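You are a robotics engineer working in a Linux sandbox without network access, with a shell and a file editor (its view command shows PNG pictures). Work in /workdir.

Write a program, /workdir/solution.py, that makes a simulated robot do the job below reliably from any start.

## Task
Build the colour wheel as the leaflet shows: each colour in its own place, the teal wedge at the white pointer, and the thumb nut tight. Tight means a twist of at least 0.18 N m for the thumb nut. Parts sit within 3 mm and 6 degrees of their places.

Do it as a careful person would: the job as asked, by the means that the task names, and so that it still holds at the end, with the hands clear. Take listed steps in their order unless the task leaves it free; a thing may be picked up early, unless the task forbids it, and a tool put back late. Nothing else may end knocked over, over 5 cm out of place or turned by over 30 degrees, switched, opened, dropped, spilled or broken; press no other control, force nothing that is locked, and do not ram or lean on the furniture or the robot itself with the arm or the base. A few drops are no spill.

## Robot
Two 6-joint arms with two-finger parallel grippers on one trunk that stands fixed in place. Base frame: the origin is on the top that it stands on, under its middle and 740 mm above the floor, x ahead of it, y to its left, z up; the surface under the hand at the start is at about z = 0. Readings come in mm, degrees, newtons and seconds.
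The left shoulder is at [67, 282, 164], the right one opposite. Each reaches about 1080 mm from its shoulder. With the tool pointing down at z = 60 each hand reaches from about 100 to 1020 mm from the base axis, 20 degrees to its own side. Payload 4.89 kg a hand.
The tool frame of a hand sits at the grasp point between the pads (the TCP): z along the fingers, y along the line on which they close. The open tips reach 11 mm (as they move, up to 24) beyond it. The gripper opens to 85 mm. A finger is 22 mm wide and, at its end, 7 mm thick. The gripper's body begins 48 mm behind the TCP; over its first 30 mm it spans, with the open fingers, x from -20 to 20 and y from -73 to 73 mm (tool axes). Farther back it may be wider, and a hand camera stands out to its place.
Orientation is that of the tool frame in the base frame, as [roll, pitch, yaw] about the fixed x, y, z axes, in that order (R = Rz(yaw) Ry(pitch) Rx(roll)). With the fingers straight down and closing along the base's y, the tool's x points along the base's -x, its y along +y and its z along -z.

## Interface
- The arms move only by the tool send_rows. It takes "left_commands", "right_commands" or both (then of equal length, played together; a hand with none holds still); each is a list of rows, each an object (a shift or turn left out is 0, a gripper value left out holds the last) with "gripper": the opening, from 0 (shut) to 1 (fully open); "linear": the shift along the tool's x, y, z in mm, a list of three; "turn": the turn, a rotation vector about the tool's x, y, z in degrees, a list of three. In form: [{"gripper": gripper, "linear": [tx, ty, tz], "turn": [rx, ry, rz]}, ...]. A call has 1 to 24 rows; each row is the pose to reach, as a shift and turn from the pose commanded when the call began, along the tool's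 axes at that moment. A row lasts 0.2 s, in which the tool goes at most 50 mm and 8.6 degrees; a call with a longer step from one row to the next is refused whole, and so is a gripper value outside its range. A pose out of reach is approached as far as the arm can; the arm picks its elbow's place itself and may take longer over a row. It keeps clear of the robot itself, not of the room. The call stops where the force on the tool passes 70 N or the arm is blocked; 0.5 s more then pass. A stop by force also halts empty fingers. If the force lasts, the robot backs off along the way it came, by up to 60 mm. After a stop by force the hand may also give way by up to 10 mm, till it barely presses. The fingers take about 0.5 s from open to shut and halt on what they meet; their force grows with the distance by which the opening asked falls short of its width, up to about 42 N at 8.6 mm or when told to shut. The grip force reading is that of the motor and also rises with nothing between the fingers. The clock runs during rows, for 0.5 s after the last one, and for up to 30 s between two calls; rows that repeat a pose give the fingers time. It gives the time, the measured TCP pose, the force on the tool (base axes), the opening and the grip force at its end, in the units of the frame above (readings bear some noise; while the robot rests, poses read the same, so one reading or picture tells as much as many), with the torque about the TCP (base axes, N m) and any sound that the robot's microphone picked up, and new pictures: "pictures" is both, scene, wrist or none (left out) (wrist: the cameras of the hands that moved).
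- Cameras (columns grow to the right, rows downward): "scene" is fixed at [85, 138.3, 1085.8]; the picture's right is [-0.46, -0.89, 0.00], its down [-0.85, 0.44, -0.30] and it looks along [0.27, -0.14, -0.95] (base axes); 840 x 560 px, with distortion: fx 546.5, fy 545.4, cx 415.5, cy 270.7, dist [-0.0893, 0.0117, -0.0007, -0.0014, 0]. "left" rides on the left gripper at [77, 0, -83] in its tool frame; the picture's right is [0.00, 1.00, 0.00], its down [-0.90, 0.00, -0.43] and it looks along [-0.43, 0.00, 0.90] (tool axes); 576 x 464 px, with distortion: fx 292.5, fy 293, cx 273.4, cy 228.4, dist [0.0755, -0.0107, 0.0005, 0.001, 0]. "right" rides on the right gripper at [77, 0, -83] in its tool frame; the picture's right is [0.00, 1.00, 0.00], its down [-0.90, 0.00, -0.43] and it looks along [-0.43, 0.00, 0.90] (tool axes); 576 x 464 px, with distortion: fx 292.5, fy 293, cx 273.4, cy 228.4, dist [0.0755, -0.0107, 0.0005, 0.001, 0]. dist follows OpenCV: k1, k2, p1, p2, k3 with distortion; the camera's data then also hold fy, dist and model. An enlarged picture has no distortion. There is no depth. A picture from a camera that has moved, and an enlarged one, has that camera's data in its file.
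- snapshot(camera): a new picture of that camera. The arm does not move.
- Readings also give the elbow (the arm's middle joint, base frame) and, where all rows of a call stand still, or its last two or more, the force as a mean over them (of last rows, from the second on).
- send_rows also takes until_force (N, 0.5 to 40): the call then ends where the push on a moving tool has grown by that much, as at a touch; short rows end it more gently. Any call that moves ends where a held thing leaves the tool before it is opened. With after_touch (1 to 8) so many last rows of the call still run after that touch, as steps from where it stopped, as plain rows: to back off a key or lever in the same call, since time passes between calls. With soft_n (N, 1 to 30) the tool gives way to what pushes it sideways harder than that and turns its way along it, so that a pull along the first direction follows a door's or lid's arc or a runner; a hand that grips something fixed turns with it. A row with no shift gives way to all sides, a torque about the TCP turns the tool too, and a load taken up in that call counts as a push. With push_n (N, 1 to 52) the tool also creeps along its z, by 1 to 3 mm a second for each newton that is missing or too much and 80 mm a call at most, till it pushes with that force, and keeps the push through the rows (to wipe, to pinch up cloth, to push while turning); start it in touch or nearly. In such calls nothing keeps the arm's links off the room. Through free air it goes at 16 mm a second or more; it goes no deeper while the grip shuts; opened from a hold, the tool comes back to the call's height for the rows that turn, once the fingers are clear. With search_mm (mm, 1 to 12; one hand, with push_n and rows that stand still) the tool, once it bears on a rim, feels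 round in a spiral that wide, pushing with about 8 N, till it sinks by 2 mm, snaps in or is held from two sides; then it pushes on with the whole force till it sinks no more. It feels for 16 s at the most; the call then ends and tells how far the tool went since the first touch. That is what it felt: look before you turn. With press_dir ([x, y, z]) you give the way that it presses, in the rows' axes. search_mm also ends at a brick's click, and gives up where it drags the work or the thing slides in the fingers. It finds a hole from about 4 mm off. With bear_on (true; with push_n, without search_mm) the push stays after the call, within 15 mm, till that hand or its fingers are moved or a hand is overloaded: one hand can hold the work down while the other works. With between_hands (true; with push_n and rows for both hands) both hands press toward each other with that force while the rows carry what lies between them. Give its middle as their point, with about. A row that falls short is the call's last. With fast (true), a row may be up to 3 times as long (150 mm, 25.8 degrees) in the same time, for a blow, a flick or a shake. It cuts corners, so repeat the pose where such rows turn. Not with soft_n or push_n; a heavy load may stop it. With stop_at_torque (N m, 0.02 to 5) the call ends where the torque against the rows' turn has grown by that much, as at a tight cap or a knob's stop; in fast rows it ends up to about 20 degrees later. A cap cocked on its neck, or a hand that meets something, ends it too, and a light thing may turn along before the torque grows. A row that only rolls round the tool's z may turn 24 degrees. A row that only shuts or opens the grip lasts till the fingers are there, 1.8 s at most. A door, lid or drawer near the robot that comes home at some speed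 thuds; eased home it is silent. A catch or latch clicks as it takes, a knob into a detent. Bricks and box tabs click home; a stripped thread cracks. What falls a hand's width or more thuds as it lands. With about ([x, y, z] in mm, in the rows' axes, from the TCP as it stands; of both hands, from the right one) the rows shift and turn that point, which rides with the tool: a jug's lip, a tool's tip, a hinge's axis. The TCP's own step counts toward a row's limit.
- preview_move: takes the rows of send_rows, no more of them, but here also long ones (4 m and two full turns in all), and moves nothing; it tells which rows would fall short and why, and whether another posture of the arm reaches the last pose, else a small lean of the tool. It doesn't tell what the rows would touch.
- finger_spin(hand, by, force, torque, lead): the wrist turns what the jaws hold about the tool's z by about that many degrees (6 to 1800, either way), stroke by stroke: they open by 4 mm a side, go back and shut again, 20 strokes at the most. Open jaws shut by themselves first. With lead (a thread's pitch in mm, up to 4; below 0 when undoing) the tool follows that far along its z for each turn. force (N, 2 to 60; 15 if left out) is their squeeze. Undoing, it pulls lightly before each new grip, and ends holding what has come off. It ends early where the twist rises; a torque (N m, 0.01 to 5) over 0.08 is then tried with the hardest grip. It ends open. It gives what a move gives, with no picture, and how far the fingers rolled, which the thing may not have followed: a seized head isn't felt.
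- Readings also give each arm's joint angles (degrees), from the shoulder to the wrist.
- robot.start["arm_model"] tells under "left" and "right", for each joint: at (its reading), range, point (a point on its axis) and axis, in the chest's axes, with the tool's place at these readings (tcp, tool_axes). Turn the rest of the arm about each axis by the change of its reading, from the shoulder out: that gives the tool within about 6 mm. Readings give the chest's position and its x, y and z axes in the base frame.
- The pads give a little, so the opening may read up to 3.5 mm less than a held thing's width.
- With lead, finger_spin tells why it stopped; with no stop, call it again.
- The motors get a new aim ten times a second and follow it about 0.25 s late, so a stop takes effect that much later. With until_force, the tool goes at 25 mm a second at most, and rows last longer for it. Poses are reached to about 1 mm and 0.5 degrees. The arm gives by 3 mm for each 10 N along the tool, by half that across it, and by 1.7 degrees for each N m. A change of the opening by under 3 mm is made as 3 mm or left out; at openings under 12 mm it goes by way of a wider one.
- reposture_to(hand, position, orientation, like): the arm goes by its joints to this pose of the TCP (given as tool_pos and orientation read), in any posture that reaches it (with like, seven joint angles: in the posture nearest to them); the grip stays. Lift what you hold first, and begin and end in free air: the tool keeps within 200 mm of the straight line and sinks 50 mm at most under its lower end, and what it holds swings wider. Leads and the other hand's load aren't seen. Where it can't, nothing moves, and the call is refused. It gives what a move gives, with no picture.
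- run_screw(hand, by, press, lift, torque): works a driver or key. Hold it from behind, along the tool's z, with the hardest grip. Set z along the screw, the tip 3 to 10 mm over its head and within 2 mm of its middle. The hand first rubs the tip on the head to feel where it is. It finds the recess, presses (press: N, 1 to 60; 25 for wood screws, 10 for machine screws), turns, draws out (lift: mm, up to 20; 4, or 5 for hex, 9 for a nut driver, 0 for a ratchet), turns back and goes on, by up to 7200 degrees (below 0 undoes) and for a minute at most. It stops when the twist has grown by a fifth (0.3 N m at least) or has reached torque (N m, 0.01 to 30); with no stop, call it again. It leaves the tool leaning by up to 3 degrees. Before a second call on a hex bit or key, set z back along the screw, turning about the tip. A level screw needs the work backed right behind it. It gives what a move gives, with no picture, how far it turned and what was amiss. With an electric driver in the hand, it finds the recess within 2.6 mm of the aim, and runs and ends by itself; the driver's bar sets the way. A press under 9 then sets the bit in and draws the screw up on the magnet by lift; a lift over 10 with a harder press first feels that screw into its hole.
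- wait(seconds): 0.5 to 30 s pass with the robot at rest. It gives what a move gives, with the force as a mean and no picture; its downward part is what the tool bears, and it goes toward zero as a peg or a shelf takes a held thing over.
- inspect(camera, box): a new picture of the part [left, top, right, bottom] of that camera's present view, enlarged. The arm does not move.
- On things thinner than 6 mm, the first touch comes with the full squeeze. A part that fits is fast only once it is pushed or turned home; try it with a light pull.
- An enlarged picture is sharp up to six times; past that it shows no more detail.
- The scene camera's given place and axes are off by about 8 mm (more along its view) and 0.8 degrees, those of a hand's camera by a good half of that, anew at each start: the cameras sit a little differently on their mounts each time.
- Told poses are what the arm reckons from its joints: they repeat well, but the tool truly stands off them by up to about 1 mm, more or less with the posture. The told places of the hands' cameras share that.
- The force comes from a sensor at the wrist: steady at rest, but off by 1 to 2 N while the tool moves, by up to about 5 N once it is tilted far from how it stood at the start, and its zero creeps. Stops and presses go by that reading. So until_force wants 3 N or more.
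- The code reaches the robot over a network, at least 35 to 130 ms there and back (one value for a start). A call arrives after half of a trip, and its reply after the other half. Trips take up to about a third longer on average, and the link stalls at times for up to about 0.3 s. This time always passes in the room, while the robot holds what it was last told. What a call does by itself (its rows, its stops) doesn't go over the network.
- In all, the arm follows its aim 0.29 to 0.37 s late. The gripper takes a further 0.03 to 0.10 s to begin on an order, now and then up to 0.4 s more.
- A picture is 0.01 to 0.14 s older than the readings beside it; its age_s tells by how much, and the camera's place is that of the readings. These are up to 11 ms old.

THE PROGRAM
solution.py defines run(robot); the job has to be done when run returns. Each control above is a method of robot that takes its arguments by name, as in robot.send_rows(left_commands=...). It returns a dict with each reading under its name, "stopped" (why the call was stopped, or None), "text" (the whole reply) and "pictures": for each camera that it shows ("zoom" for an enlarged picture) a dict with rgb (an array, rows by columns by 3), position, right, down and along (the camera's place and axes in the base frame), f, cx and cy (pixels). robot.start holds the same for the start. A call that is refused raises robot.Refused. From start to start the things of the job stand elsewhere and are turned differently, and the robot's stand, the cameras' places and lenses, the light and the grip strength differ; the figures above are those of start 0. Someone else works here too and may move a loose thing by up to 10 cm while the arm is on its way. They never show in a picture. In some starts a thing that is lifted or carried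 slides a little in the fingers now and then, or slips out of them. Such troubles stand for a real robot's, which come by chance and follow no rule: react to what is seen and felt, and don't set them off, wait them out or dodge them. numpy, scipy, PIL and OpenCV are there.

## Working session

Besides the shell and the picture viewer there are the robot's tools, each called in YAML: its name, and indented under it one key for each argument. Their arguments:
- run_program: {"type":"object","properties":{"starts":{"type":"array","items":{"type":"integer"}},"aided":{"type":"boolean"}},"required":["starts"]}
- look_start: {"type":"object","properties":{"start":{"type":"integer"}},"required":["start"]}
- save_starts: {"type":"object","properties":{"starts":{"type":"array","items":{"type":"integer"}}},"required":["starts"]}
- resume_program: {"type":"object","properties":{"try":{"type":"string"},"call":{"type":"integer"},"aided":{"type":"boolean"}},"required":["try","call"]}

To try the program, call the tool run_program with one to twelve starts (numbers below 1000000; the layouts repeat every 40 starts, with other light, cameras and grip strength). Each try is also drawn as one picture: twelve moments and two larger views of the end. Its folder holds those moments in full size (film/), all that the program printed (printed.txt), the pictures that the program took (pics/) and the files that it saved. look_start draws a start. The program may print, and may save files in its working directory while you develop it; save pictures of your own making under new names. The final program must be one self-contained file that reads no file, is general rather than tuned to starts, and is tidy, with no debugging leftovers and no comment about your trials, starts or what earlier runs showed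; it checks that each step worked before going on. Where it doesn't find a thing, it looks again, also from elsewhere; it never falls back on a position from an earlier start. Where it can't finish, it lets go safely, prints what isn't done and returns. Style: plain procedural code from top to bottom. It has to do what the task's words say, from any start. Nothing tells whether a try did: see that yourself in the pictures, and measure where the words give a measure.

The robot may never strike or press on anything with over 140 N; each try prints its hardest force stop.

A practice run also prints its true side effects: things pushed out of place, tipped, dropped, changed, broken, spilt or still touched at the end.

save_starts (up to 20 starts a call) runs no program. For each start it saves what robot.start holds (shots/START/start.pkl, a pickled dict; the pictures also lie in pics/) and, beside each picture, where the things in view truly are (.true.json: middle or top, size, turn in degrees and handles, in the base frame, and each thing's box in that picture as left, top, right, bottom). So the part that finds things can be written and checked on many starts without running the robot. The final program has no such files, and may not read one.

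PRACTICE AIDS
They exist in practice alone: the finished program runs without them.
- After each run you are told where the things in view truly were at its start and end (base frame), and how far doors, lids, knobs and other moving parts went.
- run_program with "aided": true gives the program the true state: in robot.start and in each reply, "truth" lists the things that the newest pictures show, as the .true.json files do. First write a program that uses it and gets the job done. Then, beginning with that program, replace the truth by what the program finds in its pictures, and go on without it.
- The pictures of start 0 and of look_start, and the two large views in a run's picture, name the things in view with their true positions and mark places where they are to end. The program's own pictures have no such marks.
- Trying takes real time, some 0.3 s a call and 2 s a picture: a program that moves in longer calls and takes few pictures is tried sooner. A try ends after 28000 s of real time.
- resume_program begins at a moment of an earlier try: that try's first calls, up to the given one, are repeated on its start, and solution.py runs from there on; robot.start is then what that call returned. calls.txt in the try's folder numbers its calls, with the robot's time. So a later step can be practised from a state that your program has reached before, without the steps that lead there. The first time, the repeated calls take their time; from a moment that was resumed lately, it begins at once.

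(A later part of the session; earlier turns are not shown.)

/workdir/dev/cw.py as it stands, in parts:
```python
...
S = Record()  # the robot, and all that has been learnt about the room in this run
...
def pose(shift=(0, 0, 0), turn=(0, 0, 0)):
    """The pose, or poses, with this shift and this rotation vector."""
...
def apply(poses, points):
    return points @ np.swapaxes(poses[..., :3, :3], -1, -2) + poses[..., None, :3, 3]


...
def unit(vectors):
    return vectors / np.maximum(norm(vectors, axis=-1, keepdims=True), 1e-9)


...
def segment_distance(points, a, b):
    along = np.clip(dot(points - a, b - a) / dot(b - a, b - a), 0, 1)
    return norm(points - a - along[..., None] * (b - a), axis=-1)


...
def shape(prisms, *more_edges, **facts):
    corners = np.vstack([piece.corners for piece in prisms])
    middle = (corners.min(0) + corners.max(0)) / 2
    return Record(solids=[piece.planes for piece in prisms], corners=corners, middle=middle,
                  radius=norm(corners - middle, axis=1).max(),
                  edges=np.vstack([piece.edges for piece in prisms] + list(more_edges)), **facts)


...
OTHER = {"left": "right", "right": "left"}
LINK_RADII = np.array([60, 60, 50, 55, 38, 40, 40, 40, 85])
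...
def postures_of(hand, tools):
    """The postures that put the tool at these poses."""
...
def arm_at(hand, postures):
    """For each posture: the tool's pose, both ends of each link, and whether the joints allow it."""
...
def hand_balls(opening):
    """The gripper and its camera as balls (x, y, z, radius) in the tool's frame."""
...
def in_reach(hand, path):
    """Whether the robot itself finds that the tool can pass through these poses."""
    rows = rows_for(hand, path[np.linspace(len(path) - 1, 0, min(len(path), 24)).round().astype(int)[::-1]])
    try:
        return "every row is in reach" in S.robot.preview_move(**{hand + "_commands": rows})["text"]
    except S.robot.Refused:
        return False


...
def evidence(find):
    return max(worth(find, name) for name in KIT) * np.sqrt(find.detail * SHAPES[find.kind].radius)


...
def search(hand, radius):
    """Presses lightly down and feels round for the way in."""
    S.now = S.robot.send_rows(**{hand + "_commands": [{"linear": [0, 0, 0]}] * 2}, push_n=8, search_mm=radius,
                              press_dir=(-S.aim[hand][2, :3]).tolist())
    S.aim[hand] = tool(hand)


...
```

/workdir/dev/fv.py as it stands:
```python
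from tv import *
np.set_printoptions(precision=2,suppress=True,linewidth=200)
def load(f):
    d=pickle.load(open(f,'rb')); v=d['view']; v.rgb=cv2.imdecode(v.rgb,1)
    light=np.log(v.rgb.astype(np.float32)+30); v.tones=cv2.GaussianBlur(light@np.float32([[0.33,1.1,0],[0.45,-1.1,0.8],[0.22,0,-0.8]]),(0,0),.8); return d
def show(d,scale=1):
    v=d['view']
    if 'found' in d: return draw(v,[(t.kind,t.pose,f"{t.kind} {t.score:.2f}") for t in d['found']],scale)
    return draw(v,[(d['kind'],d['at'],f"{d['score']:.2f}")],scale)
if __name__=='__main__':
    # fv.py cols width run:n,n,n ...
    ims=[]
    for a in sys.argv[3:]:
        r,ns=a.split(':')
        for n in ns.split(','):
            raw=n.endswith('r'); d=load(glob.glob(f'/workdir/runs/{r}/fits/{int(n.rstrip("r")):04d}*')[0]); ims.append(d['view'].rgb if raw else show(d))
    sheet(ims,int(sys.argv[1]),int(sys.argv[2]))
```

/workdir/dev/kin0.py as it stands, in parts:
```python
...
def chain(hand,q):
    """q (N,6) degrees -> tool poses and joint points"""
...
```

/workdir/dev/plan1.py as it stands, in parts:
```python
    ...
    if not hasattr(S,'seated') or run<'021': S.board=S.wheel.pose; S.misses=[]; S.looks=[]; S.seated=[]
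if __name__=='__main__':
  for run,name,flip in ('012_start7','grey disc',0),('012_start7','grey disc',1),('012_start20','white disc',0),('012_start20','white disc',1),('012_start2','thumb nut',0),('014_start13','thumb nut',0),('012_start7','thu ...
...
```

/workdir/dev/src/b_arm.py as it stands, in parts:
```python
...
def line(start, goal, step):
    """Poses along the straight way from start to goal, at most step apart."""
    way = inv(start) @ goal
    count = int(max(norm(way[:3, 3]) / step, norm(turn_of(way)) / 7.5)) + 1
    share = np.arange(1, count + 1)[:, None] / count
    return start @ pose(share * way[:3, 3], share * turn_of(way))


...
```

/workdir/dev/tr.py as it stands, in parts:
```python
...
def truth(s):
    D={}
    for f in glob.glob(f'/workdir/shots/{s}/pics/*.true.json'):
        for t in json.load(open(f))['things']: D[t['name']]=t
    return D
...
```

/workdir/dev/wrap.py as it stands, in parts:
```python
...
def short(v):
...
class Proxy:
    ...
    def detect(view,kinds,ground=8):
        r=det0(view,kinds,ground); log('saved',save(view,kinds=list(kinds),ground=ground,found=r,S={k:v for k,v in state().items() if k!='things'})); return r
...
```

```bash
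cd /workdir/dev; export OMP_NUM_THREADS=1 OPENBLAS_NUM_THREADS=1; cat > ga.py <<'E'
import pickle,glob,re,collections,numpy as np
import cw
from cw import *
np.set_printoptions(precision=1,suppress=True,linewidth=200)
D=[d for f in glob.glob('../runs/023_*/guard.pkl') for d in pickle.load(open(f,'rb'))]
B=[]
for d in D:
    t=d['text']; p=d['path']; n=len(p)
    if 'every row' in t: d['edge']=p[-1]; d['open']=True; B.append(d); continue
    m=re.search(r'row ([\d, ]+) \(row (\d+): ([^;]*); short by ([\d.]+) mm and ([\d.]+)',t)
    if not m: continue
    rows=[int(x) for x in m[1].split(',')]; k=int(m[2])
    if k<=d['lead'] or float(m[5])>3 or 'meet' not in m[3] or rows!=list(range(k,n+1)): continue
    way=unit((p[-1]-p[-2])[:3,3]); d['edge']=pose(-way*float(m[4]))@p[k-1]; d['open']=False; d['why']=m[3]; B.append(d)
def pairs(hand,U,opening,other):
    tools,links,allowed=arm_at(hand,U[None]); balls=hand_balls(opening); share=np.linspace(0,1,7)[:,None]
    pts=np.hstack([a[:,None]+share*(b-a)[:,None] for a,b in links[2:8]]+[apply(tools,balls[:,:3])])[0]
    rad=np.r_[np.repeat(LINK_RADII[2:8],7),balls[:,3]]
    names=[f'L{k}' for k in range(2,8) for _ in range(7)]+(['tip']*10+['fin']*8+['f14','f14b','knuck','b20','b27'])*2+['cam','camarm','back']
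    ol=arm_at(OTHER[hand],other[None])[1]; out=[]
    for k,first in ((0,21),(1,21),(2,21),(4,42)):
        g=segment_distance(pts[first:],*links[k][:,0])-rad[first:]-LINK_RADII[k]; out.append((g.min(),f'own{k}',names[first+g.argmin()]))
    for k in range(9):
        g=segment_distance(pts,*ol[k][:,0])-rad-LINK_RADII[k]-8; out.append((g.min(),f'oth{k}',names[g.argmin()]))
    for nm,a,b,r in (('foot',0*Z,60*Z,45),('bar',95*Z-100*X,95*Z+50*X,22),('post',83*Z,1090*Z-245*X,25)):
        g=segment_distance(pts,a,b)-rad-r; out.append((g.min(),nm,names[g.argmin()]))
    return sorted(out)
if __name__=='__main__':
    pickle.dump(B,open('guardB.pkl','wb'))
    T=collections.defaultdict(list)
    for d in B:
        g=pairs(d['hand'],postures_of(d['hand'],d['edge']),d['opening'],d['other'])[0]
        T[(g[1],g[2],d['open'])].append(g[0])
    print(len(B))
    for k in sorted(T): print(k,len(T[k]),np.percentile(T[k],[0,10,50,90,100]))
E
python3 ga.py
```

```text
1466
('bar', 'L6', False) 1 [24.7 24.7 24.7 24.7 24.7]
('bar', 'L6', True) 2 [-14.4 -14.3 -13.6 -13.  -12.8]
('bar', 'L7', True) 3 [-14.3 -14.2 -13.9 -13.2 -13. ]
('bar', 'b20', False) 4 [-11.2 -10.6  -8.   -6.2  -5.9]
('bar', 'b20', True) 12 [-14.5 -14.1 -12.8 -12.2 -12.1]
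('bar', 'b27', False) 7 [-10.5 -10.3  -8.4   1.3   1.5]
('bar', 'b27', True) 5 [-14.2 -13.7 -12.2 -12.  -12. ]
('bar', 'back', False) 3 [-9.3 -9.3 -9.3 -8.  -7.6]
('bar', 'back', True) 9 [-14.8 -14.6 -12.5 -12.1 -12. ]
('bar', 'cam', False) 2 [-7.7 -7.4 -6.4 -5.4 -5.1]
('bar', 'cam', True) 4 [-12.7 -12.7 -12.6 -12.4 -12.4]
('bar', 'camarm', True) 1 [-14.4 -14.4 -14.4 -14.4 -14.4]
('bar', 'f14', False) 3 [-11.4 -10.5  -6.7   1.    2.9]
('bar', 'f14', True) 15 [-15.6 -15.3 -13.9 -12.2 -12.1]
('bar', 'f14b', False) 3 [-7.1 -7.  -6.7 -5.1 -4.7]
('bar', 'f14b', True) 7 [-15.1 -14.8 -13.  -12.3 -12.1]
('bar', 'fin', False) 1 [-10.8 -10.8 -10.8 -10.8 -10.8]
('bar', 'fin', True) 8 [-14.7 -14.6 -13.3 -12.5 -12.3]
('bar', 'knuck', False) 5 [-8.7 -8.5 -3.5 -0.7  0.9]
('bar', 'knuck', True) 12 [-15.3 -14.1 -13.4 -12.8 -12.1]
('bar', 'tip', False) 4 [-11.2 -11.  -10.2  -3.6  -0.8]
('bar', 'tip', True) 12 [-14.6 -14.5 -13.3 -12.7 -12.3]
('foot', 'L6', False) 1 [3.8 3.8 3.8 3.8 3.8]
('foot', 'b20', True) 1 [-12.6 -12.6 -12.6 -12.6 -12.6]
('foot', 'cam', True) 1 [-15.2 -15.2 -15.2 -15.2 -15.2]
('foot', 'knuck', False) 4 [-4.3 -4.2 -1.9  7.3 10.4]
('foot', 'knuck', True) 1 [-12.6 -12.6 -12.6 -12.6 -12.6]
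('foot', 'tip', False) 18 [-11.5 -10.3  -4.7   8.4   8.8]
('foot', 'tip', True) 1 [-15.2 -15.2 -15.2 -15.2 -15.2]
('oth0', 'L6', False) 8 [-4.4 -1.5  5.9 10.1 11.8]
('oth0', 'L7', False) 36 [-6.9 -4.5  2.9 11.5 13.5]
('oth0', 'b20', False) 133 [-6.6 -1.2  5.7 20.8 29.6]
('oth0', 'back', False) 91 [-8.  -1.2  5.5 10.3 33.2]
('oth0', 'cam', False) 125 [-11.3  -6.5   2.2   7.9  21.2]
('oth0', 'cam', True) 3 [-13.3 -13.2 -12.8 -12.4 -12.3]
('oth0', 'f14', False) 1 [8.3 8.3 8.3 8.3 8.3]
('oth0', 'f14b', False) 2 [9.2 9.3 9.6 9.8 9.9]
('oth0', 'fin', False) 1 [2.9 2.9 2.9 2.9 2.9]
('oth0', 'knuck', False) 42 [-1.8  1.8  9.9 27.2 33.2]
('oth0', 'tip', False) 94 [-7.   1.6 11.1 34.4 36.2]
('oth1', 'b20', False) 18 [-10.3  -4.2   6.5  13.2  17.3]
('oth1', 'back', False) 15 [ 1.7  4.8 10.2 13.7 18.9]
('oth1', 'cam', False) 28 [-9.4 -4.4  4.6 10.6 13.7]
('oth1', 'f14b', False) 1 [18.1 18.1 18.1 18.1 18.1]
('oth1', 'knuck', False) 8 [ 2.3  4.6  9.7 13.1 13.3]
('oth1', 'tip', False) 3 [ 5.5  7.4 15.2 17.7 18.4]
('oth2', 'L7', False) 9 [-2.2 -0.6  5.6 12.9 15.3]
('oth2', 'b20', False) 1 [9.4 9.4 9.4 9.4 9.4]
('oth2', 'cam', False) 5 [-4.8 -0.8  8.9 18.5 20.6]
('oth2', 'tip', False) 2 [23.4 23.8 25.4 27.  27.5]
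('oth3', 'L7', False) 17 [ 6.  12.9 18.1 20.1 20.6]
('oth4', 'L7', False) 2 [10.3 11.1 14.3 17.5 18.3]
('own0', 'L5', False) 1 [36.2 36.2 36.2 36.2 36.2]
('own0', 'back', False) 1 [19.9 19.9 19.9 19.9 19.9]
('own0', 'cam', False) 7 [11.3 11.6 14.4 16.4 17.6]
('own0', 'knuck', False) 5 [10.9 11.8 20.6 30.5 36.7]
('own0', 'tip', False) 57 [11.9 15.2 24.1 41.9 43.3]
('own1', 'b20', False) 126 [ 3.5  9.6 19.2 24.  36.3]
('own1', 'back', False) 14 [12.6 16.5 21.8 24.9 25.2]
('own1', 'cam', False) 138 [-0.6  3.9 12.2 21.6 32. ]
('own1', 'f14', False) 4 [10.3 11.8 16.1 22.1 24.3]
('own1', 'f14b', False) 5 [ 7.3 10.6 16.4 24.9 27.7]
('own1', 'knuck', False) 83 [ 5.9  9.3 22.4 27.9 37.8]
('own1', 'tip', False) 76 [ 5.6 11.8 22.6 28.2 30.2]
('own2', 'tip', False) 2 [24.9 25.4 27.5 29.5 30. ]
('post', 'L3', False) 39 [-10.7  -5.1   6.4  17.8  25.3]
('post', 'L3', True) 15 [-17.9 -17.3 -14.4 -13.  -12.7]
('post', 'L5', False) 3 [-3.1 -3.  -2.8 -2.1 -1.9]
('post', 'L6', False) 32 [-8.5 -4.4 -1.4  2.7 21.5]
('post', 'L7', False) 9 [-6.5 -2.7 -0.8  1.4  1.8]
('post', 'b20', False) 16 [-11.6 -10.9  -9.   -7.1  -0.7]
('post', 'b20', True) 2 [-12.6 -12.6 -12.5 -12.4 -12.4]
('post', 'back', False) 8 [-10.7 -10.7  -7.4   2.4   5.5]
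('post', 'back', True) 3 [-13.6 -13.5 -13.1 -12.7 -12.6]
('post', 'cam', False) 12 [-12.2 -10.9 -10.   -5.6   1.7]
('post', 'cam', True) 9 [-14.6 -14.  -12.8 -12.  -12. ]
('post', 'camarm', False) 1 [-7.4 -7.4 -7.4 -7.4 -7.4]
('post', 'knuck', False) 2 [-6.6 -6.6 -6.4 -6.3 -6.3]
('post', 'tip', False) 1 [-3.1 -3.1 -3.1 -3.1 -3.1]
```

```bash
cd /workdir/dev; export OMP_NUM_THREADS=1 OPENBLAS_NUM_THREADS=1; cat > gb.py <<'E'
from ga import *
import matplotlib; matplotlib.use('Agg'); import matplotlib.pyplot as plt
fig,ax=plt.subplots(2,3,figsize=(15,9))
names=(['tip']*10+['fin']*8+['f14','f14b','knuck','b20','b27'])*2+['cam','camarm','back']
col=dict(tip='r',fin='r',f14='m',f14b='m',knuck='g',b20='b',b27='c',cam='k',camarm='y',back='orange')
for d in B:
    if d['open'] or d['zone']=='post': continue
    g=pairs(d['hand'],postures_of(d['hand'],d['edge']),d['opening'],d['other'])[0]
    if g[2] not in col or g[1] not in('own0','own1','oth0','oth1'): continue
    c=np.array([60,420*SIDE[d['hand']]*(1 if d['zone']=='own' else -1),0])
    balls=hand_balls(d['opening']); P=apply(d['edge'],balls[:,:3])-c
    idx=[i for i,n in enumerate(names) if n==g[2]]; r=norm(P[idx,:2],axis=1)-balls[idx,3]; i=idx[r.argmin()]
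    row=0 if d['zone']=='own' else 1
    ax[row,0].plot(r.min(),P[i,2],'.',color=col[g[2]])
    q=P[i,:2]*r.min()/norm(P[i,:2])
    ax[row,1 if P[i,2]<100 else 2].plot(q[0],q[1],'.',color=col[g[2]])
for a in ax.ravel(): a.set_aspect('equal'); a.grid()
plt.tight_layout(); plt.savefig('a.png',dpi=80)
E
python3 gb.py
```

```text
Traceback (most recent call last):
  File "/workdir/dev/gb.py", line 2, in <module>
    import matplotlib; matplotlib.use('Agg'); import matplotlib.pyplot as plt
    ^^^^^^^^^^^^^^^^^
ModuleNotFoundError: No module named 'matplotlib'
```

View /workdir/dev/a.png

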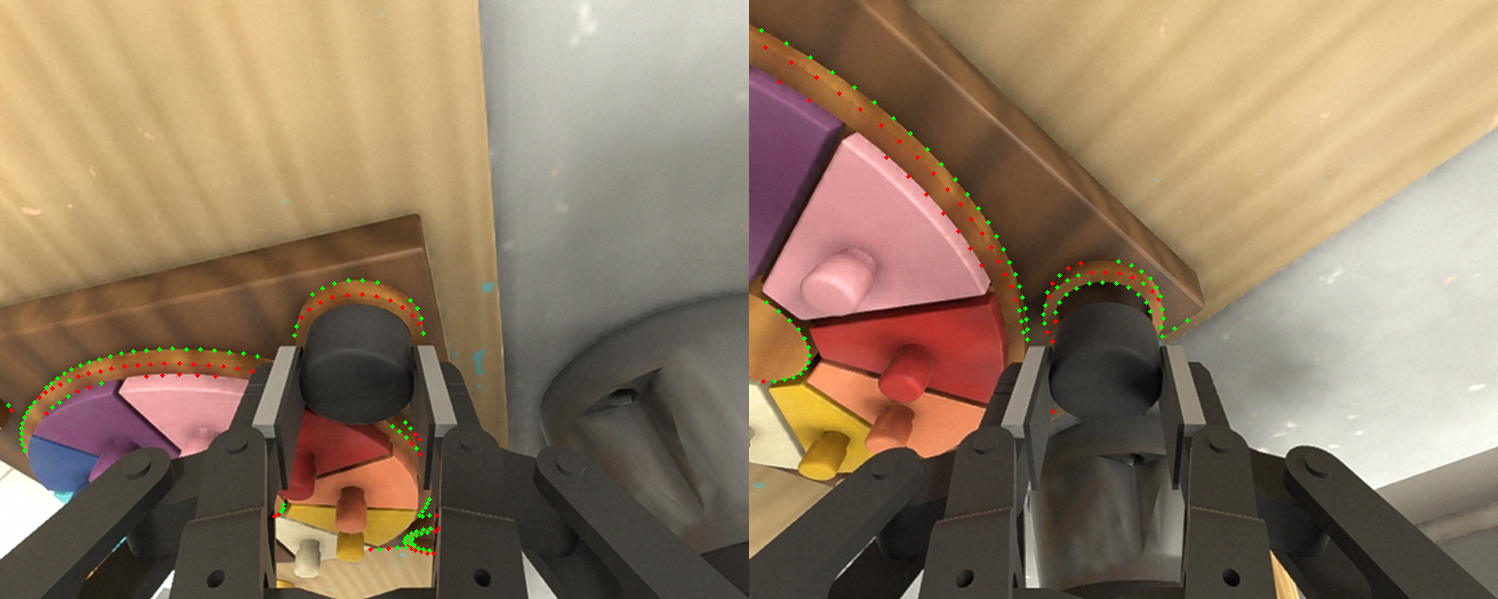

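```bash
cd /workdir/dev; export OMP_NUM_THREADS=1 OPENBLAS_NUM_THREADS=1; cat > gb.py <<'E'
from ga import *
im=np.full((900,1500,3),255,np.uint8)
def pt(row,colu,x,y,c):
    cv2.circle(im,(int(500*colu+20+x*2.2),int(450*row+ (430-y*1.6 if colu==0 else 225-y*2.2))),2,c,-1)
for row in (0,1):
    for v in range(0,201,20):
        for colu in range(3): cv2.line(im,(int(500*colu+20+v*2.2),450*row),(int(500*colu+20+v*2.2),450*row+445),(220,220,220)); cv2.putText(im,str(v),(int(500*colu+10+v*2.2),450*row+445),0,.35,0)
    for v in range(0,261,20): cv2.line(im,(20,int(450*row+430-v*1.6)),(460,int(450*row+430-v*1.6)),(220,220,220)); cv2.putText(im,str(v),(0,int(450*row+430-v*1.6)),0,.35,0)
names=(['tip']*10+['fin']*8+['f14','f14b','knuck','b20','b27'])*2+['cam','camarm','back']
col=dict(tip=(0,0,255),fin=(0,0,255),f14=(255,0,255),f14b=(255,0,255),knuck=(0,160,0),b20=(255,0,0),b27=(200,200,0),cam=(0,0,0),camarm=(0,200,200),back=(0,140,255))
for d in B:
    if d['open'] or d['zone']=='post': continue
    g=pairs(d['hand'],postures_of(d['hand'],d['edge']),d['opening'],d['other'])[0]
    if g[2] not in col or g[1] not in('own0','own1','oth0','oth1'): continue
    c=np.array([60,420*SIDE[d['hand']]*(1 if d['zone']=='own' else -1),0])
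    balls=hand_balls(d['opening']); P=apply(d['edge'],balls[:,:3])-c
    idx=[i for i,n in enumerate(names) if n==g[2]]; r=norm(P[idx,:2],axis=1)-balls[idx,3]; i=idx[r.argmin()]
    row=0 if d['zone']=='own' else 1
    pt(row,0,r.min(),P[i,2],col[g[2]])
    q=P[i,:2]*r.min()/norm(P[i,:2])
    pt(row,1 if P[i,2]<100 else 2,q[0],q[1],col[g[2]])
cv2.imwrite('a.png',im)
E
python3 gb.py
```

```text
(no output)
```

View /workdir/dev/a.png

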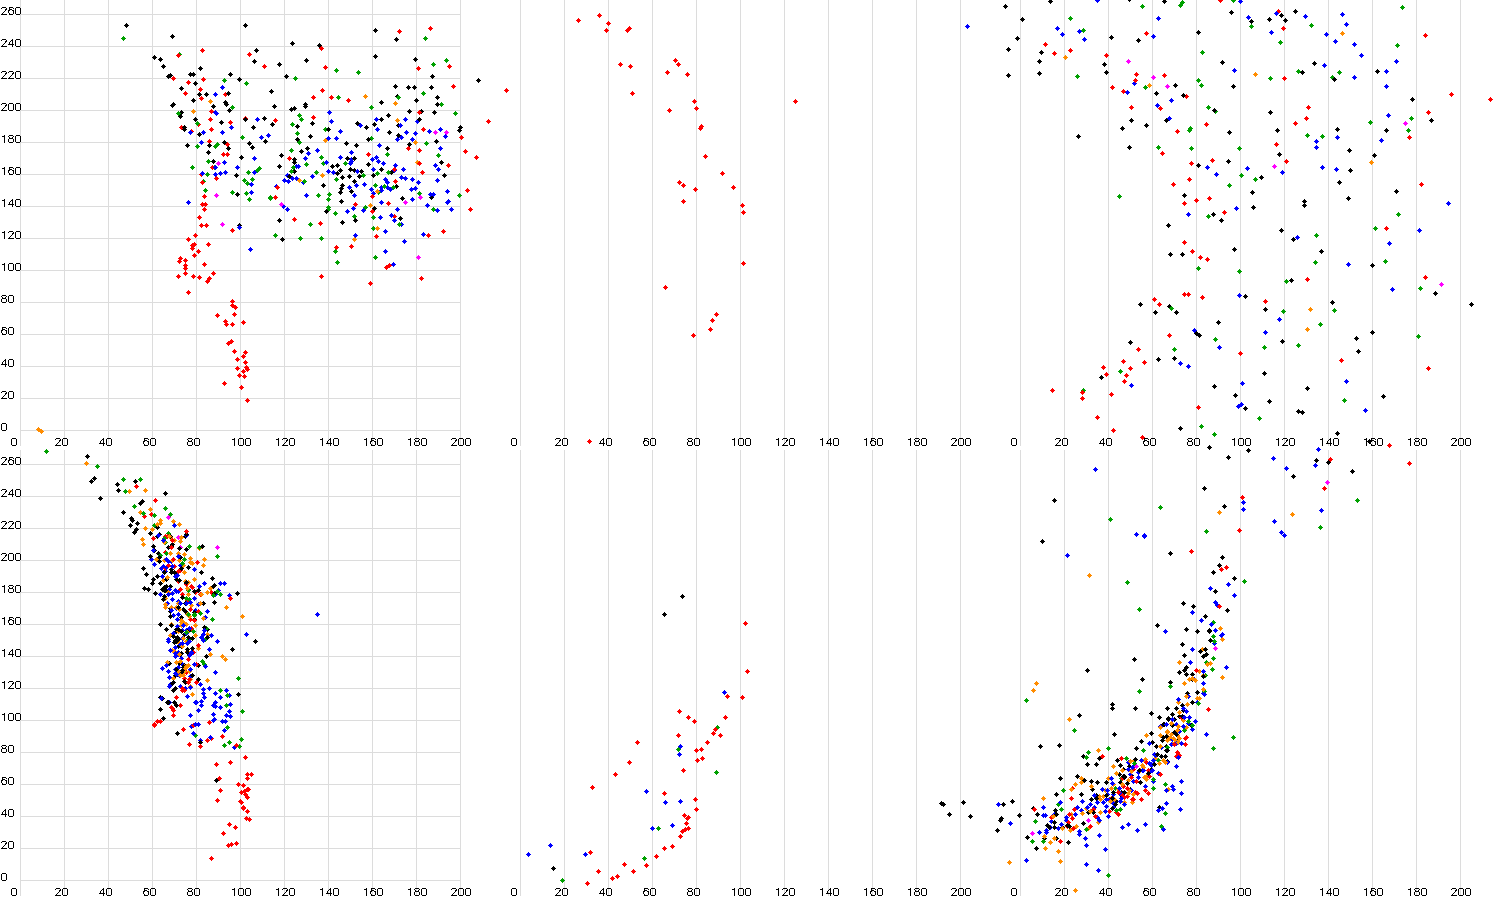

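```bash
cd /workdir/dev; export OMP_NUM_THREADS=1 OPENBLAS_NUM_THREADS=1; cat > gc.py <<'E'
from ga import *
from scipy.optimize import least_squares
E=[d for d in B if not d['open'] and d['zone']!='post']
pre=[]
for d in E:
    U=postures_of(d['hand'],d['edge']); tools,links,_=arm_at(d['hand'],U[None]); ol=arm_at(OTHER[d['hand']],d['other'][None])[1]
    pre.append((tools[0],links[:,:,0],ol[:,:,0]))
T=np.array([p[0] for p in pre]); L=np.array([p[1] for p in pre]); O=np.array([p[2] for p in pre]); OP=np.array([d['opening'] for d in E]); zone=np.array([d['zone'] for d in E])
BL=np.array([hand_balls(o) for o in OP]); n=BL.shape[1]
names=np.array((['tip']*10+['fin']*8+['f14','f14b','knuck','b20','b27'])*2+['cam','camarm','back']+['L7']*7+['L6']*7)
share=np.linspace(0,1,7)[:,None]
P=np.concatenate([np.einsum('nij,nkj->nki',T[:,:3,:3],BL[:,:,:3])+T[:,None,:3,3]]+[L[:,k,0][:,None]+share*(L[:,k,1]-L[:,k,0])[:,None] for k in (7,6)],1)
R=np.concatenate([BL[:,:,3],np.full((len(E),14),40.)],1)
def model(v,detail=False):
    r=R+sum((names==nm)*v[7+i] for i,nm in enumerate(['knuck','b20','cam','back','L7']))
    out=[]
    for A,extra in ((L,0),(O,v[6])):
        foot=A[:,0,0]
        out.append(norm(P-(foot+v[0]*Z)[:,None],axis=-1)-r-v[1])
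        out.append(segment_distance(P,(foot+v[2]*Z)[:,None],(foot+v[3]*Z)[:,None])-r-v[4]-extra)
        out.append(segment_distance(P,A[:,1,0][:,None],A[:,1,1][:,None])-r-v[5]-extra)
        if A is O:
            for k in (2,3,4): out.append(segment_distance(P,A[:,k,0][:,None],A[:,k,1][:,None])-r-LINK_RADII[k]-8)
    out=np.array(out)
    if detail: return out.min(2).argmin(0),names[out.min(0).argmin(1)],out.min((0,2))
    return out.min((0,2))-14
v0=np.array([48,89,140,184,66,66,-3,0,0,0,0,0.])
s=least_squares(model,v0,loss='soft_l1',f_scale=3); print(s.x)
for v in (s.x,np.array([48,88,0,184,64,67,0,0,0,0,0,0.])):
    a,b,g=model(v,True); print('all',np.percentile(g,[0,5,25,50,75,90,95,100]))
    for k in np.unique(a):
        for nm in np.unique(b[a==k]):
            m=(a==k)&(b==nm)
            if m.sum()>8: print(k,nm,m.sum(),np.percentile(g[m],[0,10,50,90,100]))
E
python3 gc.py
```

```text
[ 33.9  87.7 133.7 174.   64.2  68.2  -1.3   0.1  -4.9  -8.8  -2.3   0.4]
all [ -4.4   3.3  10.4  14.2  17.5  20.   21.4 189.1]
0 tip 64 [-0.6  7.1 13.9 19.7 23.2]
1 tip 15 [10.9 13.6 16.9 19.1 19.3]
2 b20 109 [ 0.2  5.9 15.7 20.5 57.7]
2 back 21 [ 6.7 10.7 18.3 30.4 47.3]
2 cam 118 [-0.1  3.9 11.7 18.5 46.8]
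2 knuck 117 [-2.4  1.9 14.1 19.2 22.7]
2 tip 89 [-2.7  4.8 14.9 20.8 65.7]
3 knuck 43 [ 6.9 10.2 15.6 20.7 22.8]
3 tip 94 [ -0.2   5.8  13.7  19.7 189.1]
4 L7 42 [ 2.5  4.6 13.2 19.4 20.9]
4 b20 64 [ 5.9  8.6 12.7 17.1 19.8]
4 back 70 [  2.9   6.5  12.8  16.9 120.2]
4 cam 97 [  3.    9.9  16.2  21.5 141.9]
4 knuck 34 [ 5.9  9.  13.8 17.3 22.4]
4 tip 51 [ 6.4 10.  14.  17.4 22.3]
5 b20 16 [-4.4  0.8 15.1 20.6 23.3]
5 back 19 [ 5.1  8.9 13.6 18.1 22.3]
5 cam 34 [ 0.5  5.9 15.3 21.  25.7]
5 knuck 19 [ 3.3  7.4 14.  19.9 20.4]
6 L7 11 [-2.7 -0.6  7.5 14.8 20.8]
7 L7 19 [ 5.5 12.6 16.7 19.6 20.2]
all [ -9.9  -1.9   4.8   9.4  14.2  17.4  19.5 185.1]
0 tip 71 [-2.5  2.1 11.  15.9 18.5]
1 tip 14 [ 9.7 13.  17.4 19.8 62. ]
2 b20 132 [-3.5  2.8 12.6 16.8 54.1]
2 back 19 [ 5.6  9.6 17.  30.  46.2]
2 cam 139 [-7.6 -3.4  5.1 13.5 39.2]
2 knuck 75 [-1.1  1.9 15.4 20.5 24. ]
2 tip 84 [-1.4  5.6 15.8 21.6 60.8]
3 b20 18 [-1.4 -0.   5.3 13.9 15. ]
3 cam 15 [-8.6 -7.1 -0.9  5.4  9.1]
3 knuck 39 [ 0.4  4.8 10.8 16.6 18.3]
3 tip 92 [ -9.9  -0.1  10.5  16.6 185.1]
4 L7 32 [-2.9 -0.1  6.6 16.4 20.5]
4 b20 74 [-2.6  1.3  6.6 11.6 16.6]
4 back 75 [ -4.    2.4   8.7  13.2 116.8]
4 cam 104 [ -7.3  -3.    5.6  10.8 131.7]
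4 knuck 24 [ 2.2  4.7 10.4 15.2 20.4]
4 tip 43 [ 3.1  6.7 10.8 16.8 19.1]
5 b20 21 [-9.3 -1.8  9.3 15.  15.3]
5 back 15 [ 2.7  5.8  9.  14.7 19.9]
5 cam 34 [-8.4 -3.   6.  11.7 14.7]
6 L7 9 [-2.2 -0.6  5.6 12.9 15.3]
7 L7 19 [ 6.  13.  17.1 20.1 20.6]
```

```bash
cd /workdir/dev; cat plan1.py; cat tr.py; ls ../runs/021_start20/ck* | tail -3; ls ../shots | wc -l
```

```text
"""offline planning from a checkpoint"""
from fv import *
import wrap
def ck(run,pat):
    vars(S).update(pickle.load(open(sorted(glob.glob(f'/workdir/runs/{run}/ck*{pat}*'))[-1],'rb')))
    if not hasattr(S,'seated') or run<'021': S.board=S.wheel.pose; S.misses=[]; S.looks=[]; S.seated=[]
if __name__=='__main__':
  for run,name,flip in ('012_start7','grey disc',0),('012_start7','grey disc',1),('012_start20','white disc',0),('012_start20','white disc',1),('012_start2','thumb nut',0),('014_start13','thumb nut',0),('012_start7','thumb nut',0),('012_start20','thumb nut',0),('012_start34','thumb nut',0):
    ck(run,'install'); t=S.things[name]; c=middle_of(t)
    if 'nut' in name:
        for n in KIT:
            if n!=name and n in S.things: S.things[n].pose=S.wheel.pose@seat_of(n)
        t.pose=pose((c[0],c[1],13.5))@turns(Y,180*(run in('012_start2','014_start13')))@pose(-13.5*Z)
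    elif flip: t.pose=t.pose@pose(22*Z)@turns(X,180)
    for k in range(5):
        t0=time.time(); p=plan_grasp(name); print(run,name,wrap.short(t)[:34],'->',wrap.short(p),round(time.time()-t0,1))
        if p is None or p.rest is None: break
        t.held=inv(p.tool); t.width=p.width; goals=(rests(p.hand,t,p.rest)[:,None]@SPINS).reshape(-1,4,4); cost=work_effort(p.hand,up(5)@goals@p.tool,p.width,t); t.pose=goals[cost.argmin()]
import json,glob
def truth(s):
    D={}
    for f in glob.glob(f'/workdir/shots/{s}/pics/*.true.json'):
        for t in json.load(open(f))['things']: D[t['name']]=t
    return D
if __name__=='__main__':
    for s in range(40):
        D=truth(s); 
        b=[t for n,t in D.items() if 'base' in n or 'wheel' in n]
        o=[]
        for n,t in D.items():
            c=t['centre']
            k=n.split()[0][:3]+('D' if 'disc' in n else '')
            o.append(f"{k}{c[0]:.0f},{c[1]:.0f}"+(f"t{t['tilt']:.0f}" if t.get('tilt') else '')+('_' if t['foot_top_z'][0]==0 and not t.get('tilt') else ''))
        print(s,' '.join(o))
../runs/021_start20/ck_0769_install_sage_wedge.pkl
../runs/021_start20/ck_0782_put_in_sage_wedge.pkl
../runs/021_start20/ck_0803_install_white_disc.pkl
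40
```

```bash
cd /workdir/dev; export OMP_NUM_THREADS=1 OPENBLAS_NUM_THREADS=1; python3 - <<'E'
from tr import truth
for s,n in ((20,'white sample disc'),(20,'teal wedge'),(2,'thumb nut'),(0,'grey sample disc'),(0,'colour wheel base')):
    print(s,truth(s).get(n))
import collections
miss=collections.Counter()
from itertools import chain
names=set(chain(*[truth(s) for s in range(40)]))
print(names)
for s in range(40):
    D=truth(s); m=[n for n in names if ('wedge' in n or 'sample' in n or n in('thumb nut','hub plate','steel washer')) and n not in D]
    nut=D.get('thumb nut')
    print(s,m,nut and (nut['centre'],nut.get('tilt')),[ (n[:2],t['centre'][:2],t['tilt']) for n,t in D.items() if 'sample' in n and t.get('tilt',0)>45])
E
cat fv.py | head -30
```

```text
20 {'name': 'white sample disc', 'centre': [182.0, 407.0, 18.0], 'size': [36.0, 36.0, 22.0], 'yaw': 89.0, 'tilt': 90, 'foot_top_z': [-3.0, 39.0]}
20 {'name': 'teal wedge', 'centre': [178.0, -256.0, 22.0], 'size': [57.0, 69.0, 31.0], 'yaw': 138.0, 'tilt': 11, 'foot_top_z': [0.0, 44.0]}
2 {'name': 'thumb nut', 'centre': [148.0, -342.0, 14.0], 'size': [30.0, 30.0, 27.0], 'yaw': 74.0, 'tilt': 180, 'foot_top_z': [0.0, 27.0]}
0 {'name': 'grey sample disc', 'centre': [194.0, 438.0, 18.0], 'size': [36.0, 36.0, 22.0], 'yaw': -33.0, 'tilt': 31, 'foot_top_z': [-4.0, 40.0]}
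0 None
{'white sample disc', 'coral wedge', 'black sample disc', 'mustard wedge', 'colour leaflet', 'gold sample disc', 'hub plate', 'red wedge', 'navy wedge', 'pink wedge', 'thumb nut', 'grey sample disc', 'steel washer', 'plum wedge', 'cream wedge', 'teal wedge', 'brown wedge', 'sage wedge'}
0 ['thumb nut'] None []
1 ['thumb nut'] None []
2 ['grey sample disc'] ([148.0, -342.0, 14.0], 180) []
3 ['thumb nut'] None []
4 ['thumb nut'] None []
5 ['thumb nut'] None []
6 ['thumb nut'] None []
7 ['thumb nut'] None [('gr', [180.0, 429.0], 90)]
8 ['thumb nut'] None []
9 ['thumb nut'] None []
10 ['navy wedge'] ([246.0, -217.0, 14.0], 0) []
11 ['thumb nut'] None []
12 ['thumb nut'] None []
13 ['thumb nut'] None []
14 ['thumb nut'] None []
15 ['thumb nut'] None []
16 ['red wedge'] ([275.0, -358.0, 26.0], 0) []
17 ['thumb nut'] None []
18 ['navy wedge', 'cream wedge'] ([207.0, -151.0, 26.0], 0) []
19 ['thumb nut'] None []
20 ['thumb nut'] None [('wh', [182.0, 407.0], 90)]
21 ['thumb nut', 'teal wedge'] None []
22 ['thumb nut'] None []
23 ['thumb nut'] None []
24 ['thumb nut'] None []
25 ['thumb nut'] None []
26 ['thumb nut'] None []
27 ['navy wedge'] ([170.0, -263.0, 14.0], 0) []
28 ['thumb nut'] None []
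29 ['thumb nut', 'teal wedge'] None []
30 ['thumb nut'] None []
31 ['gold sample disc', 'navy wedge'] ([210.0, -363.0, 26.0], 0) []
32 ['thumb nut'] None []
33 ['red wedge'] ([280.0, -410.0, 14.0], 0) []
34 ['thumb nut'] None []
35 ['thumb nut'] None []
36 ['thumb nut'] None []
37 ['thumb nut'] None []
38 ['thumb nut'] None [('gr', [181.0, 412.0], 90)]
39 ['thumb nut'] None []
from tv import *
np.set_printoptions(precision=2,suppress=True,linewidth=200)
def load(f):
    d=pickle.load(open(f,'rb')); v=d['view']; v.rgb=cv2.imdecode(v.rgb,1)
    light=np.log(v.rgb.astype(np.float32)+30); v.tones=cv2.GaussianBlur(light@np.float32([[0.33,1.1,0],[0.45,-1.1,0.8],[0.22,0,-0.8]]),(0,0),.8); return d
def show(d,scale=1):
    v=d['view']
    if 'found' in d: return draw(v,[(t.kind,t.pose,f"{t.kind} {t.score:.2f}") for t in d['found']],scale)
    return draw(v,[(d['kind'],d['at'],f"{d['score']:.2f}")],scale)
if __name__=='__main__':
    # fv.py cols width run:n,n,n ...
    ims=[]
    for a in sys.argv[3:]:
        r,ns=a.split(':')
        for n in ns.split(','):
            raw=n.endswith('r'); d=load(glob.glob(f'/workdir/runs/{r}/fits/{int(n.rstrip("r")):04d}*')[0]); ims.append(d['view'].rgb if raw else show(d))
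    sheet(ims,int(sys.argv[1]),int(sys.argv[2]))
```

```bash
cd /workdir/dev; export OMP_NUM_THREADS=1 OPENBLAS_NUM_THREADS=1; awk '/ survey/{f=1} f' ../runs/021_start0/log.txt | head -20 | cut -c1-420; awk '/install thumb/{f=1} f' ../runs/021_start2/log.txt | grep "saved" | head -3;  awk '/install thumb/{f=1} f' ../runs/021_start11/log.txt | grep -A1 "saved" | grep -v "^--" | head -30 | cut -c1-100
```

```text
 404   22.8 survey
 408   88.5   = detect [wedge[459.  229.   27.5]t0 s0.74 c[17. 29.  2.], wedge[363.9 228.5  27.5]t0 s0.75 c[ 32.  15. -21.], wedge[358.6 323.3  27.5]t0 s0.67 c[  0. -35.  11.], disc[316.4 479.2  18.7]t36 s0.91 c[ 48. -13. -15.], disc[461.7 321.9  18.9]t2 s0.89 c[24.  3. 32.], wedge[213.6 345.3  27.5]t0 s0.64 c[21. -8. -5.], disc[446.  419.3  23. ]t0 s0.66 c[-57. -13. -18.]] cpu3.3
 408   88.5  saved 1
 412   94.8   = detect [wedge[358.6 324.2  27.5]t0 s0.66 c[ -2. -36.  11.], disc[316.5 480.3  18. ]t36 s0.92 c[ 49. -14. -18.], wedge[227.4 245.5  27.5]t0 s0.73 c[-23. -31. -42.], wedge[213.5 346.4  27.5]t0 s0.59 c[24. -8. -7.], disc[193.5 437.   18.9]t32 s0.62 c[-35. -16. -21.], disc[198.7 401.1  27.6]t105 s0.39 c[-50. -14. -18.]] cpu2.0
 412   94.8  saved 2
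 416  100.1   = detect [wedge[362.9 228.7  27.5]t0 s0.79 c[ 33.  16. -22.], wedge[226.2 244.8  27.5]t0 s0.75 c[-23. -31. -42.], wedge[357.5 323.2  27.5]t0 s0.67 c[ -1. -36.  10.], wedge[458.1 229.   27.5]t0 s0.65 c[20. 30.  2.], disc[462.8 324.1  22.2]t13 s0.93 c[ 5.  4. 32.]] cpu1.6
 416  100.1  saved 3
 420  105.0   = detect [wedge[362.8 229.6  27.5]t0 s0.72 c[ 33.  16. -23.], wedge[212.4 346.5  27.5]t0 s0.67 c[40. -9. -8.], wedge[226.4 245.7  27.5]t0 s0.60 c[-24. -34. -44.], wedge[357.4 324.2  27.5]t0 s0.57 c[ -3. -38.  11.]] cpu2.2
 420  105.0  saved 4
 424  112.0   = detect [wedge[ 358.6 -245.1   27.5]t0 s0.76 c[-26.  22. -39.], hub[ 465.8 -260.6   21. ]t0 s0.61 c[ 33. -10.  -6.], wedge[ 462.6 -150.7   27.5]t0 s0.57 c[-33.   8.  -9.], nut[ 249.  -369.4   25.4]t0 s0.84 c[23. -5. 13.], wedge[ 357.9 -152.    27.5]t0 s0.54 c[12.  5. 46.], disc[ 523.5 -131.9   23.6]t75 s0.69 c[ 31. -12. -14.], washer[ 331.3 -345.9   22. ]t0 s0.88 c[ 41. -17. -22.], disc[520.6 -56.2  38
 424  112.0  saved 5
 431  123.5   = detect [wedge[ 185.7 -155.    19. ]t25 s0.75 c[-29.  65. -16.], wedge[ 167.5 -248.5   15.5]t0 s0.66 c[  8. -67. -22.], washer[ 331.5 -345.2   22. ]t0 s0.91 c[  6. -13. -18.], nut[ 250.  -377.3   13.5]t0 s0.83 c[ 33. -10.   8.]] cpu2.8
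 431  123.5  saved 6
 437  134.0   = detect [hub[ 465.3 -260.5   21. ]t0 s0.75 c[ 35. -12.  -9.], wedge[ 358.  -244.8   27.5]t0 s0.74 c[-26.  25. -43.], nut[ 249.2 -369.3   25.4]t0 s0.79 c[17. -4. 20.], washer[ 330.7 -345.8   22. ]t0 s0.92 c[  2. -13. -17.], disc[ 372.6 -150.2   30.9]t32 s0.36 c[10.  5. 43.]] cpu2.2
 437  134.0  saved 7
 441  139.4   = detect [wedge[ 166.7 -248.7   15.5]t0 s0.64 c[ -6. -65. -21.], wedge[ 184.1 -154.6   17.8]t25 s0.77 c[-45.  68. -15.], wedge[ 357.7 -244.3   27.5]t0 s0.60 c[-29.  25. -42.], washer[ 330.5 -345.2   22. ]t0 s0.89 c[  6. -13. -17.], nut[ 248.6 -368.6   25.4]t0 s0.78 c[ 26. -10.   9.]] cpu2.7
 441  139.4  saved 8
 441  139.4  = survey None cpu19.6
 441  139.4 install teal wedge
 441  139.4  spot teal wedge [ 167.5 -248.5   15.5] 210 170
1181 1021.5   saved 171
1185 1025.1   saved 172
1253 1036.2   saved 173
1039  884.2   saved 144
1039  884.2   = spot True 
1048  891.9   saved 146
1048  891.9   = spot True 
1058  905.9   saved 148
1058  905.9   = spot True cpu1.0
1067  918.5   saved 150
1067  918.5   = spot True 
1076  926.6   saved 152
1076  926.6   = spot False 
1080  930.2   saved 153
1080  930.2   = spot True 
1084  935.9   saved 154
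1084  935.9   = spot False 
1088  939.6   saved 155
1088  939.6   = spot True 
1092  943.5   saved 156
1092  943.5   = spot True 
1101  952.2   saved 158
1101  952.2   = spot True cpu1.1
1110  962.1   saved 160
1110  962.1   = spot True 
1119  970.5   saved 162
1119  970.5   = spot True 
1139  978.2   saved 163
1139  978.2   = spot False 
1143  982.4   saved 164
1143  982.4   = spot True 
1148  990.1   saved 165
1148  990.1   = spot False 
```

```bash
cd /workdir/dev; export OMP_NUM_THREADS=1 OPENBLAS_NUM_THREADS=1; python3 fv.py 3 560 021_start0:2,5 021_start2:171,172 021_start11:152,154,163,165,144
```

```text
(no output)
```

View /workdir/dev/a.png

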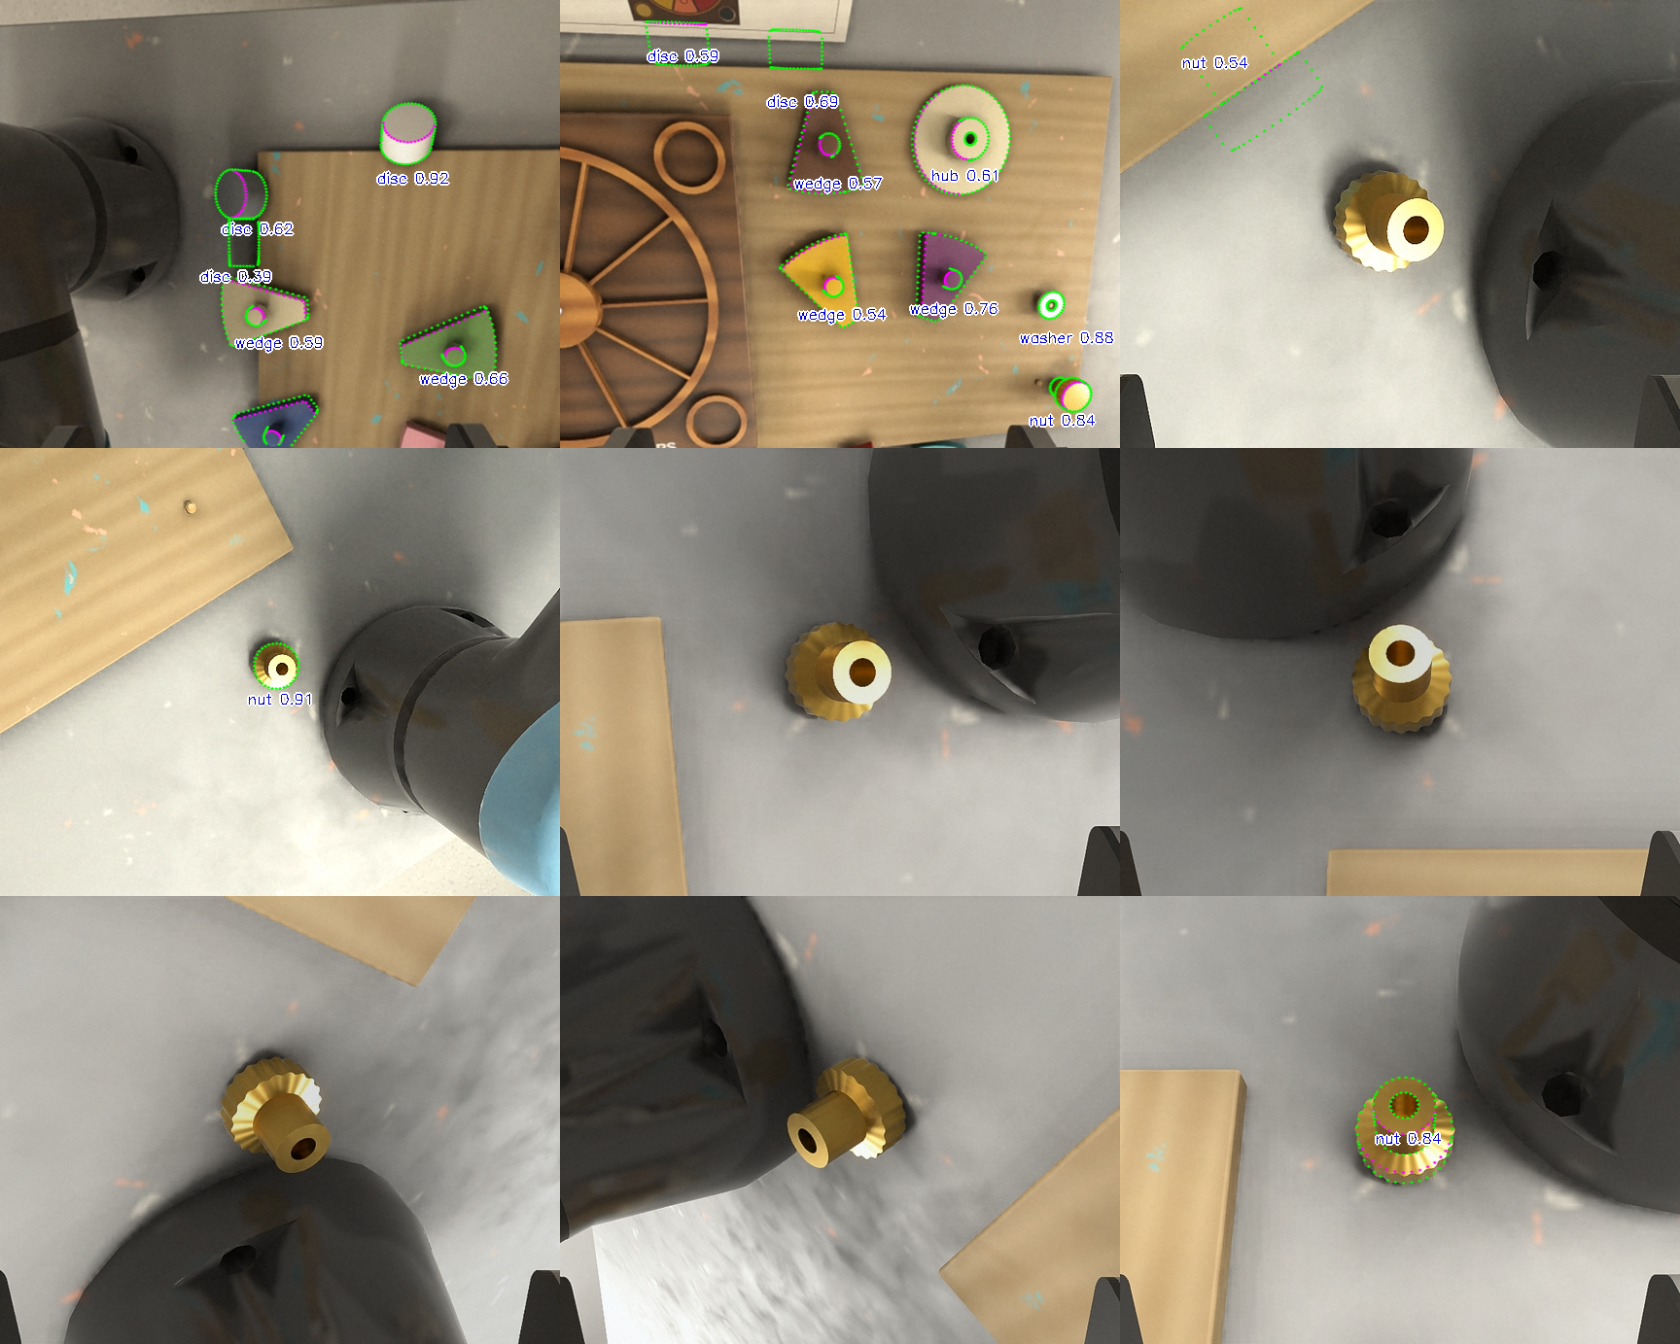

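```bash
cd /workdir/dev; export OMP_NUM_THREADS=1 OPENBLAS_NUM_THREADS=1; cat > dd.py <<'E'
from fv import *
import wrap, cw
def setup(d):
    vars(S).update(d['S']); S.things={'wheel':S.wheel}
def get(r,n): 
    d=load(glob.glob(f'/workdir/runs/{r}/fits/{n:04d}*')[0]); setup(d); return d
if __name__=='__main__':
    dist0=cw.distinct
    def distinct(f):
        for t in f: print('    ',wrap.short(t),f'ev {evidence(t):.1f}')
        return dist0(f)
    cw.distinct=distinct
    for a in sys.argv[1:]:
        r,ns=a.split(':')
        for n in ns.split(','):
            d=get(r,int(n)); print(r,n,d['ground']); print('  ->',wrap.short(cw.detect(d['view'],d['kinds'],d['ground'])))
E
python3 dd.py 021_start2:171,172 021_start11:152,154,163,165
```

```text
021_start2 171 8
     nut[ 151.7 -339.6   13.4]t0 s0.45 c[ 33. -14. -10.] ev -16.7
     nut[ 146.9 -343.6   13.5]t180 s0.78 c[ 35. -14. -13.] ev -12.6
     nut[ 146.9 -343.6   13.5]t180 s0.78 c[ 34. -14. -13.] ev -13.2
     nut[ 208.5 -328.2   24.1]t84 s0.54 c[ 0. -1.  0.] ev 0.1
  -> [nut[ 208.5 -328.2   24.1]t84 s0.54 c[ 0. -1.  0.]]
021_start2 172 8
     nut[ 147.1 -344.2    5.6]t13 s0.91 c[ 23. -15.  -7.] ev 1.0
     nut[ 147.5 -343.4   13.5]t180 s0.72 c[ 23. -15. -11.] ev -12.8
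  -> [nut[ 147.1 -344.2    5.6]t13 s0.91 c[ 23. -15.  -7.]]
021_start11 152 8
     nut[ 153.2 -368.5   13.5]t180 s0.84 c[ 20. -16. -10.] ev -7.5
  -> []
021_start11 154 8
     nut[ 153.9 -368.9   13.5]t180 s0.85 c[ 12. -15. -12.] ev -9.7
     nut[ 205.4 -360.1   22.3]t99 s0.46 c[-10.  -1.  -2.] ev -5.4
  -> []
021_start11 163 8
     nut[ 161.4 -365.1   28.3]t91 s0.51 c[-37. -12. -17.] ev -29.0
  -> []
021_start11 165 8
     nut[ 209.1 -344.8   26.7]t90 s0.43 c[-10. -12. -17.] ev -32.0
  -> []
```

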